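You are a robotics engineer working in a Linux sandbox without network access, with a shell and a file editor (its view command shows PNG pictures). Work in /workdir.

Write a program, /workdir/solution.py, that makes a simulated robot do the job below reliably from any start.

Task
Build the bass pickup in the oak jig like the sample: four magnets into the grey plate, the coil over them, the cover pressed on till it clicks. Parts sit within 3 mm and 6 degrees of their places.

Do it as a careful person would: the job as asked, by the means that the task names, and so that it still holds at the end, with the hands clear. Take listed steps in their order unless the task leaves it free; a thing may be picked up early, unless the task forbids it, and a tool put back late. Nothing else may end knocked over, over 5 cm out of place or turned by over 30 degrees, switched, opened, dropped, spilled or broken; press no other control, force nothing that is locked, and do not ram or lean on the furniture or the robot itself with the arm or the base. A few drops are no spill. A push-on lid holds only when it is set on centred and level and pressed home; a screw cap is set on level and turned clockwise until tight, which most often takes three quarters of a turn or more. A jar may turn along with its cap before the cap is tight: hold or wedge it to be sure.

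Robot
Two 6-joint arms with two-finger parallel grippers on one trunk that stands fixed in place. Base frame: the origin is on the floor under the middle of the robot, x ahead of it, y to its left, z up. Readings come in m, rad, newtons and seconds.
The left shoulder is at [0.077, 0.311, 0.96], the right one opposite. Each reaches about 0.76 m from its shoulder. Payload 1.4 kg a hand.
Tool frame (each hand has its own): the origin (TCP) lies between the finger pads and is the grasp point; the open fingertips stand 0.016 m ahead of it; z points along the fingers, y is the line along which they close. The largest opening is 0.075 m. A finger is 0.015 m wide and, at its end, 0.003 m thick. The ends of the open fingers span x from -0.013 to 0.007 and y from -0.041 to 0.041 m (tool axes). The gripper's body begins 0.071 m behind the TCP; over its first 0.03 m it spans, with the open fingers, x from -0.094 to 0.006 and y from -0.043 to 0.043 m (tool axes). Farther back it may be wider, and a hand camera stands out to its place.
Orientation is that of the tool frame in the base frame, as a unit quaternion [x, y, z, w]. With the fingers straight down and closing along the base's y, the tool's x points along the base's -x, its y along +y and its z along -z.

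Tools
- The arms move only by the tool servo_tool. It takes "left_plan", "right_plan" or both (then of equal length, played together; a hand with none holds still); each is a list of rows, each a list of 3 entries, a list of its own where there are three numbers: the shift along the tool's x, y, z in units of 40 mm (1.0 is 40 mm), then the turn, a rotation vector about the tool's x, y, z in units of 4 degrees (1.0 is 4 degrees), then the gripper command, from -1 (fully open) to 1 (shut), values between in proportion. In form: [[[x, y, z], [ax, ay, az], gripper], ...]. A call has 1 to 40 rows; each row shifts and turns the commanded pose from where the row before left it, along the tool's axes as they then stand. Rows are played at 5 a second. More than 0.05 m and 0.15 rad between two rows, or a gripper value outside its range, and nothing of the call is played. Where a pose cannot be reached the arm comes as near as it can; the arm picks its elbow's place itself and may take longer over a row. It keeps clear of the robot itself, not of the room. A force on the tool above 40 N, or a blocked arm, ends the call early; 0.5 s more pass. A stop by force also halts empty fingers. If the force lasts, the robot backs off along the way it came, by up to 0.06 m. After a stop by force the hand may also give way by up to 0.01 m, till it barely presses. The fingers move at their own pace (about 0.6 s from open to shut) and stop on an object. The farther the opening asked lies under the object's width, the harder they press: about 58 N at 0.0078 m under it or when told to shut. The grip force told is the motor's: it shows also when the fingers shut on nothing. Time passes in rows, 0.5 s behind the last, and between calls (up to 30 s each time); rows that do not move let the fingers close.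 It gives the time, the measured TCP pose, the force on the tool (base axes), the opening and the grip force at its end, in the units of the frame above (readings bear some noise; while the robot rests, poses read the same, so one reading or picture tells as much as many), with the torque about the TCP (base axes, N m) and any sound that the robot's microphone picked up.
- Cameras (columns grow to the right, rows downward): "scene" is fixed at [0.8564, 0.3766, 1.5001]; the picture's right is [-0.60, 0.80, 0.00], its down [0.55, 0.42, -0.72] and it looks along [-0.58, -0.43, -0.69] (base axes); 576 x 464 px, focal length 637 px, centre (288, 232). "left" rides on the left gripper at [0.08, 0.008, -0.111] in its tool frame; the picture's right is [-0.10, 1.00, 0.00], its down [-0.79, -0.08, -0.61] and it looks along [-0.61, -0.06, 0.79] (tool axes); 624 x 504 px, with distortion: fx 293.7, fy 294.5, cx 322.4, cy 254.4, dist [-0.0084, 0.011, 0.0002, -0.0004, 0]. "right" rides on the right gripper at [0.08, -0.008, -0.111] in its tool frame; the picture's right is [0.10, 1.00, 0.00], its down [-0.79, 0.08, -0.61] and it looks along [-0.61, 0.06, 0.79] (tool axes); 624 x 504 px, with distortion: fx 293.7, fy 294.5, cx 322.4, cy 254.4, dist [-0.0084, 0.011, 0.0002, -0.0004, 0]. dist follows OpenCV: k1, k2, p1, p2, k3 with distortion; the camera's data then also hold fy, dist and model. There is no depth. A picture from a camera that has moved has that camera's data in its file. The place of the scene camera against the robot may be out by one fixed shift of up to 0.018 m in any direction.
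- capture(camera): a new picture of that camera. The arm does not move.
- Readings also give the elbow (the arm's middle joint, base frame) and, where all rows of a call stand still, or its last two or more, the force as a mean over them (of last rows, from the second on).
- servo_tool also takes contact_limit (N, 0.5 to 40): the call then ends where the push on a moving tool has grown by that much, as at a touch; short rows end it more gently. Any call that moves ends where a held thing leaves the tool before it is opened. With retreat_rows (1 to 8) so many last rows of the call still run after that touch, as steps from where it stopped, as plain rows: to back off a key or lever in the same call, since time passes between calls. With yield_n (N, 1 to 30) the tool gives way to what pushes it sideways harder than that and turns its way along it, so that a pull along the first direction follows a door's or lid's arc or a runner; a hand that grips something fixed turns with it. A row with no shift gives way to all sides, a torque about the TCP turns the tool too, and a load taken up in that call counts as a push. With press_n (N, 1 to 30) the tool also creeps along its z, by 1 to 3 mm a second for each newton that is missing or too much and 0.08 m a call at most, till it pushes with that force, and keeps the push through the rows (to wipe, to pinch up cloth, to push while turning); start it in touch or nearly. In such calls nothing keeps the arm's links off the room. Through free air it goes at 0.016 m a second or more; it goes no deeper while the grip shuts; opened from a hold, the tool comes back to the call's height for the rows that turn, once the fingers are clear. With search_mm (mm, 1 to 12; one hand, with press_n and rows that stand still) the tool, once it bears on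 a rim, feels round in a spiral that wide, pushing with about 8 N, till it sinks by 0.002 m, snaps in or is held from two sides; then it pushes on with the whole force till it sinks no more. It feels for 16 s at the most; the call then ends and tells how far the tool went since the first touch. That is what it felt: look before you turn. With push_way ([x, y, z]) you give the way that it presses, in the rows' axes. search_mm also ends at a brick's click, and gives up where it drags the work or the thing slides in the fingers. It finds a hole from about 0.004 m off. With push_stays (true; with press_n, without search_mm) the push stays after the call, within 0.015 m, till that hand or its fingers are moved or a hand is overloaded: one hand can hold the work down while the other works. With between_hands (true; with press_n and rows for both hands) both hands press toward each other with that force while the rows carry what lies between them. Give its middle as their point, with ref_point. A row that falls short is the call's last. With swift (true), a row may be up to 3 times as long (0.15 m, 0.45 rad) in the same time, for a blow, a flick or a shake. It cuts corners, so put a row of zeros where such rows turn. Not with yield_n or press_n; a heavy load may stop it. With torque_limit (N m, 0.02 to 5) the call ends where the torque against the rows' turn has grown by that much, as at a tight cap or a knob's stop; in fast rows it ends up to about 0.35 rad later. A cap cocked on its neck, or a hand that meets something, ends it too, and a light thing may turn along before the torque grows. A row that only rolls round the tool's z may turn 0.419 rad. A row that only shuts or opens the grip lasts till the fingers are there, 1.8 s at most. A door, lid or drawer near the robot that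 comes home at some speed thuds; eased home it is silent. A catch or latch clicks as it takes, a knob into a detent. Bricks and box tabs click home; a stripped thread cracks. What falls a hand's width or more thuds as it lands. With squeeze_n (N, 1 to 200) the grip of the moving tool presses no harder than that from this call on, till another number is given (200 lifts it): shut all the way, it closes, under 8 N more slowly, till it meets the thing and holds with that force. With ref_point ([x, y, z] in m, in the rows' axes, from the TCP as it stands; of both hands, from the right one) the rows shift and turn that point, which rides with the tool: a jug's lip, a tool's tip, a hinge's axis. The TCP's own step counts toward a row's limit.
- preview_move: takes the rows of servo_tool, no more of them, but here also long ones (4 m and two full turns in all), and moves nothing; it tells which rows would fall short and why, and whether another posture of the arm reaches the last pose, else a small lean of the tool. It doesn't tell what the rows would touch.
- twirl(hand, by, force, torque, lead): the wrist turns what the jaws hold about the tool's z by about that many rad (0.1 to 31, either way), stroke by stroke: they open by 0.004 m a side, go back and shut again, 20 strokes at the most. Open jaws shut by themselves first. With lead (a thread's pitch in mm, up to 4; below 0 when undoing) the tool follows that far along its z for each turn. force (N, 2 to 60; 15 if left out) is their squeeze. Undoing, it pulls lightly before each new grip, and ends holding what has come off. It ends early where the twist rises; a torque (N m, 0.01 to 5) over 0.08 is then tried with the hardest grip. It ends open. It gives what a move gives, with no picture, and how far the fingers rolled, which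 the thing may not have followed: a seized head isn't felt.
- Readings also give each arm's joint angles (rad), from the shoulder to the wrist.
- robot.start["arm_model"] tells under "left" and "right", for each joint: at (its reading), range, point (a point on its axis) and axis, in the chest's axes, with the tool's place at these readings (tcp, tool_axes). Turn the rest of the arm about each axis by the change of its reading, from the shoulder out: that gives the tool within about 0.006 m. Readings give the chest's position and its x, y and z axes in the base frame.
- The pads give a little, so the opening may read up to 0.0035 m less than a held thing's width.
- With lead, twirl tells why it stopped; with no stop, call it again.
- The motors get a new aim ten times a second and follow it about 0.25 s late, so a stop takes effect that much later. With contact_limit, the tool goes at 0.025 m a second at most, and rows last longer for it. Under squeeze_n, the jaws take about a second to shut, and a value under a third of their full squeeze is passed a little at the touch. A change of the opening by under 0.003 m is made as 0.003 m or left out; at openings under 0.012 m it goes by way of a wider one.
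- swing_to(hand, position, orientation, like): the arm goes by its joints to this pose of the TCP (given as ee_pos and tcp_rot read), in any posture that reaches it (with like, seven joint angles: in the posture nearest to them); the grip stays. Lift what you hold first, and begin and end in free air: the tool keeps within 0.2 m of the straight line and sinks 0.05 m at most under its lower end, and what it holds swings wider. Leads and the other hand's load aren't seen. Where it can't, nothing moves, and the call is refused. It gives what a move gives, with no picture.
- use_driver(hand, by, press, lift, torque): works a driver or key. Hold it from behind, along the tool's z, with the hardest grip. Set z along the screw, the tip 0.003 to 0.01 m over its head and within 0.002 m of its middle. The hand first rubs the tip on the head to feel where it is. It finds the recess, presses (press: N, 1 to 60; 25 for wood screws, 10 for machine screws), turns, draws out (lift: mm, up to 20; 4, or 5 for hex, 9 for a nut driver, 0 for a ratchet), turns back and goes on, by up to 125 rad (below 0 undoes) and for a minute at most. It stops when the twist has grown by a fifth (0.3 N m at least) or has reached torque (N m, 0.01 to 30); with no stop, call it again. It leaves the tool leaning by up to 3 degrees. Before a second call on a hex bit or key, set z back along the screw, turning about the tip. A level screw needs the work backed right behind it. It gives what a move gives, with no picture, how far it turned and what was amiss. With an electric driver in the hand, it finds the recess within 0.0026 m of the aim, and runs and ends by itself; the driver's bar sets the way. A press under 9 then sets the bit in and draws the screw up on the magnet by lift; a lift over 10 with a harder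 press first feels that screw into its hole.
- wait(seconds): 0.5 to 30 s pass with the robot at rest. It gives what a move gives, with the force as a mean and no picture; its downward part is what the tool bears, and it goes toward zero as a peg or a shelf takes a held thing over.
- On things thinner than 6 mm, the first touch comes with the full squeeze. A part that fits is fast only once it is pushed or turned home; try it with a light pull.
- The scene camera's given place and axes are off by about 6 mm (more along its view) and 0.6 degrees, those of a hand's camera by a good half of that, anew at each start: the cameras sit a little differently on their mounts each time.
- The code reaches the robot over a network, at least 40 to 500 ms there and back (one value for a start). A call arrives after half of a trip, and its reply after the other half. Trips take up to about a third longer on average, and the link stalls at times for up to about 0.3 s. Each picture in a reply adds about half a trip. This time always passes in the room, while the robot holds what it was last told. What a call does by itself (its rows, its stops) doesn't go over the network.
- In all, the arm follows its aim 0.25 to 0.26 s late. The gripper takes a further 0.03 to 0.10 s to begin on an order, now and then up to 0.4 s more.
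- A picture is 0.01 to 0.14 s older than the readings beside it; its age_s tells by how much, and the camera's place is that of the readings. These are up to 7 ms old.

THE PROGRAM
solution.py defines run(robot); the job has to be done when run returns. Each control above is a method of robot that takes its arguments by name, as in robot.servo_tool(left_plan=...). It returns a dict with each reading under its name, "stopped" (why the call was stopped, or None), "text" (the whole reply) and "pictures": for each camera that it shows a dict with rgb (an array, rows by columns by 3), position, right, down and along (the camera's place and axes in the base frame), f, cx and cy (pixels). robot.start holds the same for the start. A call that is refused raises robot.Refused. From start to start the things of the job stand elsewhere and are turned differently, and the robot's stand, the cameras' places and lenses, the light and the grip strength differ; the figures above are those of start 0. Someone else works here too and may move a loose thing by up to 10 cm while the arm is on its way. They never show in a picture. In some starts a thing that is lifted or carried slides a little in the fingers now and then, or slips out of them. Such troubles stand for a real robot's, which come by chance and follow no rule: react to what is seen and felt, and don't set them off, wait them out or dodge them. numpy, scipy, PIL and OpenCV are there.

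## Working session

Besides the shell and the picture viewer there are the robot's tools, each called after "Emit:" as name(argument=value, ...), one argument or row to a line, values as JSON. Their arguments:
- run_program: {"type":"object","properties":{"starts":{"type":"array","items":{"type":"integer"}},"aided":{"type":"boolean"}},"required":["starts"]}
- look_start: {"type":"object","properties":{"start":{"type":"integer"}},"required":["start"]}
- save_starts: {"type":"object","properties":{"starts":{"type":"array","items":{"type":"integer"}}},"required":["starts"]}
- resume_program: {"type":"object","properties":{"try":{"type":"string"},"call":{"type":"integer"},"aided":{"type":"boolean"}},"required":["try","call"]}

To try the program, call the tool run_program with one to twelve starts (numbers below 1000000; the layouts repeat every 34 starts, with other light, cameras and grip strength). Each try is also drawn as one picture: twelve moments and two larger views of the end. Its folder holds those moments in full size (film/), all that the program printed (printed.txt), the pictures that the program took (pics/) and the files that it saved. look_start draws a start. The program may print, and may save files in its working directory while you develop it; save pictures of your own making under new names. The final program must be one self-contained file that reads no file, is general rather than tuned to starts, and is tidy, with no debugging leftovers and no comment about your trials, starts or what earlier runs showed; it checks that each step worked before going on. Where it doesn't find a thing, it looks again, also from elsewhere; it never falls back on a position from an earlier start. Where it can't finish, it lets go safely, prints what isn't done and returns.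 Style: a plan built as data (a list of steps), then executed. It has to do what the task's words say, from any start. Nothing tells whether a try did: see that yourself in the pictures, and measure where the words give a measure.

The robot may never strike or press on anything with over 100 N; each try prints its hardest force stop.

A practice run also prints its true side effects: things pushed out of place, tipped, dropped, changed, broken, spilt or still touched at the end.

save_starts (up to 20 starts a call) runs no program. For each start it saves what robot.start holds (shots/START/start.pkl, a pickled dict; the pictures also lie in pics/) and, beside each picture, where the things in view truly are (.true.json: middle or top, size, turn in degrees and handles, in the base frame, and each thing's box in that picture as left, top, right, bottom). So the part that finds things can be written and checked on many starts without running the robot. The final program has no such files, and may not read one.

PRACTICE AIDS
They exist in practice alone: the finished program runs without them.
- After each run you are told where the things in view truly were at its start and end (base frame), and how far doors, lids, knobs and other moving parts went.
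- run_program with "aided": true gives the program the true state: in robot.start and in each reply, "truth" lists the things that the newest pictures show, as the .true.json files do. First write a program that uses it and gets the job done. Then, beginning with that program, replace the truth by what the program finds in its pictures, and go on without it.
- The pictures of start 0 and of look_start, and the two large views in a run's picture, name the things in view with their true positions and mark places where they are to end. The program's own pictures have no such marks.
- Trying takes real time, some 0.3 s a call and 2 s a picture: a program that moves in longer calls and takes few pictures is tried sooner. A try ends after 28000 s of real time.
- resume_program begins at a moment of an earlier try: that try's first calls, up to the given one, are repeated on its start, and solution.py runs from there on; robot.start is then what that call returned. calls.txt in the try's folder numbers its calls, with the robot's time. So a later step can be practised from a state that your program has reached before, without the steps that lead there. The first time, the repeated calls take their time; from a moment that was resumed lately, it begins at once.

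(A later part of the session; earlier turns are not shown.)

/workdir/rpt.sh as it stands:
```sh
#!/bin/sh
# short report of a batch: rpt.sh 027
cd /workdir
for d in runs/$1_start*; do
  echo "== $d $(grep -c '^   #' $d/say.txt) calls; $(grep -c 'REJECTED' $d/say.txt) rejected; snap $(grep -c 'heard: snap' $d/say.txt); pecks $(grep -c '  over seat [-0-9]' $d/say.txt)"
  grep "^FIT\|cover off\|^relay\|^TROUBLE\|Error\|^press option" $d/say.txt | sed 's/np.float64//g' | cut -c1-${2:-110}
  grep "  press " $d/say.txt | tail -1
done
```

Emit:
run_program(
  starts=[244,245,246,247,248,249,275,277],
  aided=true,
)

```text
start 244: the program ran to its end; ended at 748 s after 438 calls; force stops 0; side effects: none; picture: runs/036_start244/film.png
truly, at the start (base frame, m): copper coil middle [0.436, 0.044, 0.806], turned -115.0 degrees; rod magnet middle [0.503, 0.139, 0.81], turned -90.0 degrees; rod magnet middle [0.459, 0.137, 0.81], turned -77.0 degrees; rod magnet middle [0.423, -0.065, 0.81], turned -14.0 degrees; rod magnet middle [0.435, -0.131, 0.81], turned 8.0 degrees; black pickup cover middle [0.442, 0.256, 0.808], turned -123.0 degrees; grey bobbin plate middle [0.535, 0.05, 0.817], turned -90.0 degrees; mounted sample pickup middle [0.53, -0.1, 0.814], turned -90.0 degrees; rubber stamp middle [0.65, 0.09, 0.839], turned -90.0 degrees; ink pad lid middle [0.635, -0.015, 0.814], turned to -0.0 degrees (shut 0.0, open 115.0); black ink pad middle [0.637, -0.015, 0.806], turned -90.0 degrees
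truly, at the end (base frame, m): copper coil middle [0.535, 0.048, 0.827], turned -89.0 degrees; rod magnet middle [0.536, 0.021, 0.826], turned -40.0 degrees; rod magnet middle [0.535, 0.04, 0.826], turned -70.0 degrees; rod magnet middle [0.535, 0.059, 0.826], turned 14.0 degrees; rod magnet middle [0.535, 0.077, 0.826], turned -15.0 degrees; black pickup cover middle [0.536, 0.049, 0.829], turned 90.0 degrees
truly, parts that move: ink pad lid turns from 0 (shut) to 115 (open) degrees: -0 at the start, -0 to -0 on the way, -0 at the end

start 245: the program ran to its end; ended at 1215 s after 649 calls; force stops 0; side effects: none; picture: runs/036_start245/film.png
truly, at the start (base frame, m): copper coil middle [0.383, -0.115, 0.806], turned -2.0 degrees; rod magnet middle [0.398, -0.072, 0.81], turned 60.0 degrees; rod magnet middle [0.478, -0.05, 0.81], turned 156.0 degrees; rod magnet middle [0.436, -0.072, 0.81], turned -112.0 degrees; rod magnet middle [0.365, 0.028, 0.81], turned 86.0 degrees; black pickup cover middle [0.498, 0.144, 0.808], turned 174.0 degrees; mounted sample pickup middle [0.53, -0.2, 0.814], turned -90.0 degrees; grey bobbin plate middle [0.535, -0.05, 0.817], turned -90.0 degrees; ink pad lid middle [0.635, -0.115, 0.814], turned to -0.0 degrees (shut 0.0, open 115.0); black ink pad middle [0.637, -0.115, 0.806], turned -90.0 degrees
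truly, at the end (base frame, m): copper coil middle [0.535, -0.051, 0.827], turned 90.0 degrees; rod magnet middle [0.535, -0.04, 0.826], turned -151.0 degrees; rod magnet middle [0.536, -0.022, 0.826], turned -178.0 degrees; rod magnet middle [0.536, -0.059, 0.826], turned 43.0 degrees; rod magnet middle [0.535, -0.078, 0.826], turned -163.0 degrees; black pickup cover middle [0.535, -0.05, 0.829], turned 90.0 degrees
truly, parts that move: ink pad lid turns from 0 (shut) to 115 (open) degrees: -0 at the start, -0 to -0 on the way, -0 at the end
the cover does not go in

start 246: the program ran to its end; ended at 574 s after 341 calls; force stops 0; side effects: none; picture: runs/036_start246/film.png
truly, at the start (base frame, m): copper coil middle [0.498, 0.141, 0.806], turned 48.0 degrees; rod magnet middle [0.524, 0.043, 0.81], turned -168.0 degrees; rod magnet middle [0.397, 0.037, 0.81], turned -35.0 degrees; rod magnet middle [0.509, 0.206, 0.81], turned 53.0 degrees; rod magnet middle [0.401, 0.108, 0.81], turned 170.0 degrees; black pickup cover middle [0.408, -0.064, 0.808], turned 63.0 degrees; mounted sample pickup middle [0.53, -0.2, 0.814], turned -90.0 degrees; grey bobbin plate middle [0.535, -0.05, 0.817], turned -90.0 degrees; ink pad lid middle [0.635, -0.115, 0.814], turned to -0.0 degrees (shut 0.0, open 115.0); mahogany offcut middle [0.73, -0.24, 0.822], turned -90.0 degrees; rubber stamp middle [0.65, -0.01, 0.839], turned -90.0 degrees
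truly, at the end (base frame, m): rod magnet middle [0.536, -0.021, 0.826], turned 151.0 degrees; rod magnet middle [0.536, -0.04, 0.826], turned 85.0 degrees; rod magnet middle [0.536, -0.078, 0.826], turned -29.0 degrees; rod magnet middle [0.536, -0.059, 0.826], turned 134.0 degrees; black pickup cover middle [0.535, -0.05, 0.829], turned 90.0 degrees
truly, parts that move: ink pad lid turns from 0 (shut) to 115 (open) degrees: -0 at the start, -0 to -0 on the way, -0 at the end

start 247: the program ran to its end; ended at 664 s after 350 calls; force stops 0; side effects: none; picture: runs/036_start247/film.png
truly, at the start (base frame, m): copper coil middle [0.543, 0.237, 0.806], turned -154.0 degrees; rod magnet middle [0.404, -0.062, 0.81], turned 158.0 degrees; rod magnet middle [0.464, -0.081, 0.81], turned -164.0 degrees; rod magnet middle [0.588, 0.142, 0.81], turned 65.0 degrees; rod magnet middle [0.466, 0.174, 0.81], turned -27.0 degrees; black pickup cover middle [0.423, 0.06, 0.808], turned 60.0 degrees; mounted sample pickup middle [0.53, -0.1, 0.814], turned -90.0 degrees; grey bobbin plate middle [0.535, 0.05, 0.817], turned -90.0 degrees; mahogany offcut middle [0.73, -0.14, 0.822], turned -90.0 degrees; ink pad lid middle [0.635, -0.015, 0.814], turned to -0.0 degrees (shut 0.0, open 115.0); black ink pad middle [0.637, -0.015, 0.806], turned -90.0 degrees; rubber stamp middle [0.65, 0.09, 0.839], turned -90.0 degrees
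truly, at the end (base frame, m): copper coil middle [0.535, 0.048, 0.827], turned 91.0 degrees; rod magnet middle [0.535, 0.059, 0.826], turned 76.0 degrees; rod magnet middle [0.535, 0.04, 0.826], turned -86.0 degrees; rod magnet middle [0.536, 0.021, 0.826], turned -16.0 degrees; rod magnet middle [0.535, 0.078, 0.826], turned -46.0 degrees; black pickup cover middle [0.535, 0.05, 0.829], turned 90.0 degrees
truly, parts that move: ink pad lid turns from 0 (shut) to 115 (open) degrees: -0 at the start, -0 to -0 on the way, -0 at the end
a coil is no longer where it was

start 248: the program ran to its end; ended at 796 s after 381 calls; force stops 0; side effects: none; picture: runs/036_start248/film.png
truly, at the start (base frame, m): copper coil middle [0.496, -0.058, 0.806], turned -82.0 degrees; rod magnet middle [0.491, -0.13, 0.81], turned 52.0 degrees; rod magnet middle [0.513, 0.151, 0.81], turned -5.0 degrees; rod magnet middle [0.482, 0.011, 0.81], turned 166.0 degrees; rod magnet middle [0.542, 0.184, 0.81], turned 116.0 degrees; black pickup cover middle [0.46, 0.128, 0.808], turned -97.0 degrees; grey bobbin plate middle [0.585, -0.05, 0.817], turned -90.0 degrees; mounted sample pickup middle [0.58, -0.2, 0.814], turned -90.0 degrees
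truly, at the end (base frame, m): copper coil middle [0.585, -0.049, 0.827], turned -89.0 degrees; rod magnet middle [0.585, -0.04, 0.826], turned 122.0 degrees; rod magnet middle [0.586, -0.059, 0.826], turned 24.0 degrees; rod magnet middle [0.585, -0.021, 0.826], turned 136.0 degrees; rod magnet middle [0.585, -0.078, 0.826], turned 168.0 degrees; black pickup cover middle [0.585, -0.05, 0.829], turned -89.0 degrees
truly, parts that move: ink pad lid turns from 0 (shut) to 115 (open) degrees: -0 at the start, -0 to -0 on the way, -0 at the end

start 249: the program ran to its end; ended at 531 s after 301 calls; force stops 0; side effects: none; picture: runs/036_start249/film.png
truly, at the start (base frame, m): copper coil middle [0.361, -0.045, 0.806], turned -68.0 degrees; rod magnet middle [0.466, 0.167, 0.81], turned 126.0 degrees; rod magnet middle [0.37, 0.103, 0.81], turned 46.0 degrees; rod magnet middle [0.321, 0.122, 0.81], turned 81.0 degrees; rod magnet middle [0.406, -0.213, 0.81], turned -103.0 degrees; black pickup cover middle [0.352, -0.225, 0.808], turned 95.0 degrees; grey bobbin plate middle [0.485, -0.1, 0.817], turned -90.0 degrees; mounted sample pickup middle [0.48, -0.25, 0.814], turned -90.0 degrees; ink pad lid middle [0.585, -0.165, 0.814], turned to -0.0 degrees (shut 0.0, open 115.0); black ink pad middle [0.587, -0.165, 0.806], turned -90.0 degrees; rubber stamp middle [0.6, -0.06, 0.839], turned -90.0 degrees; white index card middle [0.63, 0.26, 0.8], turned -90.0 degrees
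truly, at the end (base frame, m): copper coil middle [0.485, -0.099, 0.827], turned -90.0 degrees; rod magnet middle [0.485, -0.109, 0.826], turned 166.0 degrees; rod magnet middle [0.485, -0.09, 0.826], turned -158.0 degrees; black pickup cover middle [0.485, -0.1, 0.829], turned 90.0 degrees; mounted sample pickup middle [0.48, -0.25, 0.814], turned -90.0 degrees
truly, parts that move: ink pad lid turns from 0 (shut) to 115 (open) degrees: -0 at the start, -0 to -0 on the way, -0 at the end; control plate volume knob turns from 0 (shut) to 300 (open) degrees: 0 at the start, 0 to 0 on the way, 0 at the end; control plate tone knob turns from 0 (shut) to 300 (open) degrees: 0 at the start, 0 to 0 on the way, 0 at the end

start 275: the program ran to its end; ended at 1035 s after 556 calls; force stops 0; side effects: none; picture: runs/036_start275/film.png
truly, at the start (base frame, m): copper coil middle [0.566, 0.171, 0.806], turned 83.0 degrees; rod magnet middle [0.419, 0.13, 0.81], turned -180.0 degrees; rod magnet middle [0.372, 0.097, 0.81], turned 40.0 degrees; rod magnet middle [0.409, -0.002, 0.81], turned 165.0 degrees; rod magnet middle [0.443, -0.241, 0.81], turned -58.0 degrees; black pickup cover middle [0.442, -0.045, 0.808], turned -172.0 degrees; grey bobbin plate middle [0.535, -0.05, 0.817], turned -90.0 degrees; mounted sample pickup middle [0.53, -0.2, 0.814], turned -90.0 degrees; ink pad lid middle [0.635, -0.115, 0.814], turned to -0.0 degrees (shut 0.0, open 115.0); black ink pad middle [0.637, -0.115, 0.806], turned -90.0 degrees; rubber stamp middle [0.65, -0.01, 0.839], turned -90.0 degrees
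truly, at the end (base frame, m): copper coil middle [0.536, -0.048, 0.827], turned -90.0 degrees; black pickup cover middle [0.535, -0.05, 0.829], turned -91.0 degrees
truly, parts that move: ink pad lid turns from 0 (shut) to 115 (open) degrees: -0 at the start, -0 to -0 on the way, -0 at the end; control plate volume knob turns from 0 (shut) to 300 (open) degrees: 0 at the start, 0 to 0 on the way, 0 at the end; control plate tone knob turns from 0 (shut) to 300 (open) degrees: 0 at the start, 0 to 0 on the way, 0 at the end
the cover does not go in

start 277: the program ran to its end; ended at 630 s after 397 calls; force stops 0; side effects: none; picture: runs/036_start277/film.png
truly, at the start (base frame, m): copper coil middle [0.404, -0.144, 0.806], turned 63.0 degrees; rod magnet middle [0.466, -0.205, 0.81], turned -117.0 degrees; rod magnet middle [0.372, -0.03, 0.81], turned 150.0 degrees; rod magnet middle [0.581, 0.008, 0.81], turned 66.0 degrees; rod magnet middle [0.421, -0.066, 0.81], turned 115.0 degrees; black pickup cover middle [0.521, -0.045, 0.808], turned -163.0 degrees; grey bobbin plate middle [0.535, -0.15, 0.817], turned -90.0 degrees; mounted sample pickup middle [0.53, -0.3, 0.814], turned -90.0 degrees; ink pad lid middle [0.635, -0.215, 0.814], turned to -0.0 degrees (shut 0.0, open 115.0); black ink pad middle [0.637, -0.215, 0.806], turned -90.0 degrees; rubber stamp middle [0.65, -0.11, 0.839], turned -90.0 degrees
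truly, at the end (base frame, m): rod magnet middle [0.535, -0.121, 0.826], turned -114.0 degrees; rod magnet middle [0.535, -0.14, 0.826], turned -78.0 degrees; rod magnet middle [0.535, -0.178, 0.826], turned 132.0 degrees; rod magnet middle [0.535, -0.159, 0.826], turned 81.0 degrees; black pickup cover middle [0.535, -0.15, 0.829], turned -90.0 degrees; mounted sample pickup middle [0.53, -0.3, 0.814], turned -90.0 degrees
truly, parts that move: ink pad lid turns from 0 (shut) to 115 (open) degrees: -0 at the start, -0 to -0 on the way, -0 at the end
```

```bash
cd /workdir; ls; wc -l src/*.py solution.py; ./rpt.sh 036 100 | head -150
```

```text
__pycache__
a.txt
b.txt
cal1.pkl
cal1.py
cal2.pkl
cal2.py
cal3.py
cal4.py
cov.pkl
crop.py
devlib.py
devtail.py
dump.py
e1.py
e2.py
e3.py
e34.py
e35.py
e36.py
e37.py
e38.py
ed.py
ev.py
exp2.py
exp3.py
exp4.py
exp5.py
fing.pkl
fing1.py
inhand.py
kin.py
logs.py
mk.sh
old
pics
q1.py
rep.py
replay.py
rp
rpA
rpB
rpt.sh
runs
scan.py
scan2.py
sheet.py
shots
shots.py
solution.py
src
start0
t1.py
t10.py
t11.py
t12.py
t13.py
t14.py
t15.py
t16.py
t17.py
t18.py
t19.py
t2.py
t20.py
t21.py
t22.py
t23.py
t24.py
t25.py
t26.py
t27.py
t28.py
t3.py
t30.py
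t31.py
t32.py
t33.py
t34.py
t4.py
t5.py
t6.py
t7.py
t8.py
t9.py
truth.py
view
vis0.py
x1.py
x2.py
x3.py
x4.py
x5.py
   148 src/a_geom.py
   258 src/b_vision.py
   158 src/c_world.py
   168 src/d_arm.py
   141 src/e_bench.py
   656 src/f_job.py
  1565 solution.py
  3094 total
== runs/036_start244 438 calls; 0 rejected; snap 1; pecks 13
FIT magnet 0 left cost 0.36 -0.12 -0.08 lean -30 yaws -80 -31 tilt 0 0 0.0235 0.0235
FIT magnet 1 left cost 0.34 -0.10 0.29 lean 30 yaws 80 89 tilt 0 0 0.0235 0.0235
FIT magnet 2 left cost 0.17 -0.03 0.06 lean 30 yaws 70 89 tilt 0 0 0.0235 0.0235
FIT magnet 3 left cost 0.55 -0.10 -0.05 lean -35 yaws -50 -81 tilt 0 0 0.0235 0.0235
FIT coil coil left cost 0.37 -0.04 0.32 lean 25 yaws 63 89 tilt 0 0 0.039 0.039
FIT cover cover left cost 0.25 -0.06 0.16 lean 30 yaws -124 89 tilt 0 0 0.045 0.045
  cover off 0.49238410391288967
press option right 1.96 330.0 -36.0 0.2 0.019 [-0.01  0.95  0.52  0.73  0.18 -0.03] 0.22695064281566
press option left 1.25 210.0 -28.0 0.2 0.019 [-0.02  0.88  0.46  0.17  0.15 -0.04] 0.214957345489910
  press 23 [-1.63, 0.74, 23.37] [ 1.97  3.83 -4.14]
== runs/036_start245 649 calls; 0 rejected; snap 1; pecks 20
FIT magnet 3 left cost 0.38 -0.12 -0.07 lean -30 yaws -60 -40 tilt 0 0 0.0235 0.0235
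FIT magnet 2 right cost 0.37 -0.11 0.31 lean 30 yaws 130 -81 tilt 0 0 0.0235 0.0235
FIT magnet 1 right cost 0.23 -0.11 0.24 lean 25 yaws 130 -81 tilt 0 0 0.0235 0.0235
FIT magnet 0 right cost 0.23 -0.10 0.17 lean 30 yaws 150 -91 tilt 0 0 0.0235 0.0235
FIT coil coil right cost 0.56 -0.06 -0.07 lean -35 yaws -3 89 tilt 0 0 0.039 0.039
FIT cover cover left cost 1.86 -0.12 0.92 lean -40 yaws -7 -91 tilt 0 4 0.045 0.045
TROUBLE the cover does not go in
FIT cover cover right cost 0.78 -0.12 0.27 lean -25 yaws 120 89 tilt 0 -4 0.045 0.045
  cover off 0.5027247664000839
press option right 1.1 270.0 -24.0 0.2 0.034999999999999996 [-0.02  0.85  0.42 -0.01 -0.09  0.03] 0.
press option left 1.79 239.99999999999997 -32.0 0.2 0.034999999999999996 [ 0.03  0.94  0.5   0.61 -0
  press 23 [-5.5, -2.21, 22.19] [ 1.89  2.17 -7.28]
== runs/036_start246 341 calls; 0 rejected; snap 1; pecks 7
FIT magnet 3 left cost 0.36 -0.12 -0.08 lean -30 yaws 0 -39 tilt 0 0 0.0235 0.0235
FIT magnet 2 right cost 0.63 -0.10 0.37 lean 30 yaws 150 -89 tilt 0 0 0.0235 0.0235
FIT magnet 1 right cost 0.18 -0.07 0.10 lean 30 yaws -60 -89 tilt 0 0 0.0235 0.0235
FIT magnet 0 left cost 2.28 -0.12 1.34 lean -40 yaws -0 -79 tilt 0 0 0.0235 0.0235
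FIT coil coil right cost 0.96 -0.00 -0.07 lean -40 yaws 49 91 tilt 0 0 0.039 0.039
FIT cover cover right cost 0.68 -0.12 -0.06 lean -40 yaws 64 91 tilt 0 0 0.045 0.045
  cover off 1.1407687116193233
press option right 1.14 315.0 -24.0 0.2 0.025 [ 0.01  0.86  0.44  0.07  0.06 -0.02] 0.25297916833399
press option left 1.67 270.0 -36.0 0.2 0.034999999999999996 [ 0.04  0.93  0.48  0.5  -0.28  0.04] 0.
  press 23 [-6.78, -3.7, 21.77] [ 1.14  1.39 -6.52]
== runs/036_start247 350 calls; 1 rejected; snap 1; pecks 6
FIT magnet 3 left cost -0.06 -0.10 -0.02 lean 20 yaws -120 -143 tilt 0 0 0.0235 0.0235
FIT magnet 2 left cost 0.90 -0.12 0.31 lean -35 yaws 0 -83 tilt 0 0 0.0235 0.0235
FIT magnet 1 right cost 0.88 -0.12 -0.06 lean -40 yaws 0 77 tilt 0 0 0.0235 0.0235
FIT magnet 0 left cost 1.51 -0.12 0.57 lean -40 yaws 0 -83 tilt 0 0 0.0235 0.0235
TROUBLE a coil is no longer where it was
FIT magnet 0 left cost 1.67 -0.12 0.57 lean -40 yaws 0 -83 tilt 0 0 0.0235 0.0235
FIT coil coil left cost 0.95 -0.06 0.32 lean -35 yaws -10 -93 tilt 0 4 0.039 0.039
FIT cover cover left cost 0.98 -0.06 0.35 lean -35 yaws -123 -93 tilt 0 4 0.045 0.045
  cover off 0.5748278738224235
press option right 1.62 285.0 -32.0 0.2 0.037 [ 0.04  0.93  0.48  0.5  -0.14  0.03] 0.19446822971112
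press option left 1.23 270.0 -28.0 0.2 0.034999999999999996 [ 0.04  0.87  0.46  0.21 -0.13  0.03] 0.
  press 23 [-2.52, 2.17, 22.83] [ 1.73  0.13 -4.06]
== runs/036_start248 381 calls; 0 rejected; snap 1; pecks 7
FIT magnet 3 left cost 0.66 -0.12 -0.08 lean -40 yaws 0 -30 tilt 0 0 0.0235 0.0235
FIT magnet 2 right cost 0.86 -0.12 0.11 lean -40 yaws 0 70 tilt 0 0 0.0235 0.0235
FIT magnet 1 right cost 1.28 0.53 0.09 lean -40 yaws 40 70 tilt 0 0 0.0235 0.0235
relay 0.062373757159369964 0.834091256257075 [0.45 0.02 0.82]
FIT magnet 0 right cost 1.03 -0.12 0.09 lean -40 yaws 0 70 tilt 0 0 0.0235 0.0235
FIT coil coil right cost 0.98 -0.03 0.87 lean 30 yaws -82 -90 tilt 0 4 0.039 0.039
FIT cover cover right cost 2.21 -0.10 1.45 lean -40 yaws 83 90 tilt 0 -8 0.045 0.045
  cover off 0.5655474205143786
press option right 1.55 270.0 -32.0 0.2 0.034999999999999996 [ 0.03  0.92  0.48  0.47 -0.16  0.03] 0
press option left 2.91 239.99999999999997 -40.0 0.2 0.034999999999999996 [ 0.01  1.01  0.56  1.11 -0
  press 23 [-4.58, -2.56, 21.4] [ 0.89  0.43 -9.1 ]
== runs/036_start249 301 calls; 0 rejected; snap 1; pecks 6
FIT magnet 3 right cost 0.03 -0.12 -0.08 lean 10 yaws 90 130 tilt 0 0 0.0235 0.0235
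FIT magnet 2 right cost -0.13 -0.08 -0.08 lean 15 yaws 160 -80 tilt 0 0 0.0235 0.0235
FIT magnet 1 right cost -0.13 -0.07 -0.09 lean 15 yaws 160 -80 tilt 0 0 0.0235 0.0235
FIT magnet 0 right cost 0.69 -0.08 -0.08 lean -40 yaws 50 90 tilt 0 0 0.0235 0.0235
FIT coil coil right cost -0.09 -0.08 -0.06 lean 0 yaws 112 90 tilt 0 0 0.039 0.039
FIT cover cover right cost -0.11 -0.12 -0.06 lean 0 yaws 95 90 tilt 0 0 0.045 0.045
  cover off 0.4465278447164323
press option right 0.78 300.0 -16.0 0.1 0.034999999999999996 [ 0.01  0.75  0.4  -0.05 -0.   -0.  ] 0
press option left 1.53 255.0 -32.0 0.2 0.037 [ 0.02  0.92  0.47  0.42 -0.18  0.03] 0.196275912805313
  press 23 [-2.48, -1.72, 22.0] [ 0.94 -0.96 -5.96]
== runs/036_start275 556 calls; 0 rejected; snap 1; pecks 14
FIT magnet 3 right cost 0.35 -0.12 -0.09 lean -30 yaws 0 29 tilt 0 0 0.0235 0.0235
FIT magnet 2 right cost 0.53 -0.12 -0.06 lean -35 yaws 10 79 tilt 0 0 0.0235 0.0235
FIT magnet 1 right cost 0.37 -0.11 0.32 lean 30 yaws -90 -91 tilt 0 0 0.0235 0.0235
FIT magnet 0 right cost 0.46 -0.09 -0.00 lean -30 yaws 50 79 tilt 0 0 0.0235 0.0235
relay 1.255545094088335 0.7433304145790841 [0.4  0.1  0.81]
FIT coil coil right cost 0.95 -0.06 -0.04 lean -40 yaws 60 88 tilt 0 0 0.039 0.039
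FIT cover cover right cost 0.72 -0.12 -0.02 lean -40 yaws 7 88 tilt 0 0 0.045 0.045
TROUBLE the cover does not go in
FIT cover cover right cost 1.01 -0.12 0.30 lean -35 yaws 30 89 tilt 0 -4 0.045 0.045
  cover off 0.5459991958752825
press option right 1.19 300.0 -24.0 0.2 0.034999999999999996 [-0.02  0.87  0.45  0.11  0.01 -0.  ] 0
press option left 2.14 270.0 -40.0 0.2 0.034999999999999996 [ 0.04  0.96  0.52  0.71 -0.32  0.04] 0.
  press 23 [-1.55, 0.59, 22.82] [-0.51  2.57 -6.09]
== runs/036_start277 397 calls; 0 rejected; snap 1; pecks 11
FIT magnet 3 right cost -0.14 -0.12 -0.06 lean 10 yaws -80 -82 tilt 0 0 0.0235 0.0235
FIT magnet 2 right cost -0.15 -0.12 -0.06 lean 10 yaws 130 -92 tilt 0 0 0.0235 0.0235
FIT magnet 1 right cost -0.15 -0.11 -0.07 lean 10 yaws -60 -92 tilt 0 0 0.0235 0.0235
FIT magnet 0 right cost 0.53 -0.07 -0.09 lean -35 yaws 30 88 tilt 0 0 0.0235 0.0235
FIT coil coil right cost -0.10 -0.07 -0.06 lean 5 yaws 62 -92 tilt 0 0 0.039 0.039
FIT cover cover right cost 0.16 -0.09 -0.08 lean -20 yaws 15 88 tilt 0 0 0.045 0.045
  cover off 0.3246657098330906
press option right 0.86 285.0 -16.0 0.1 0.037 [ 0.03  0.8   0.42 -0.05 -0.    0.  ] 0.43809502415859
  press 23 [-2.07, -0.89, 21.52] [-1.24 -0.54 -6.61]
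```

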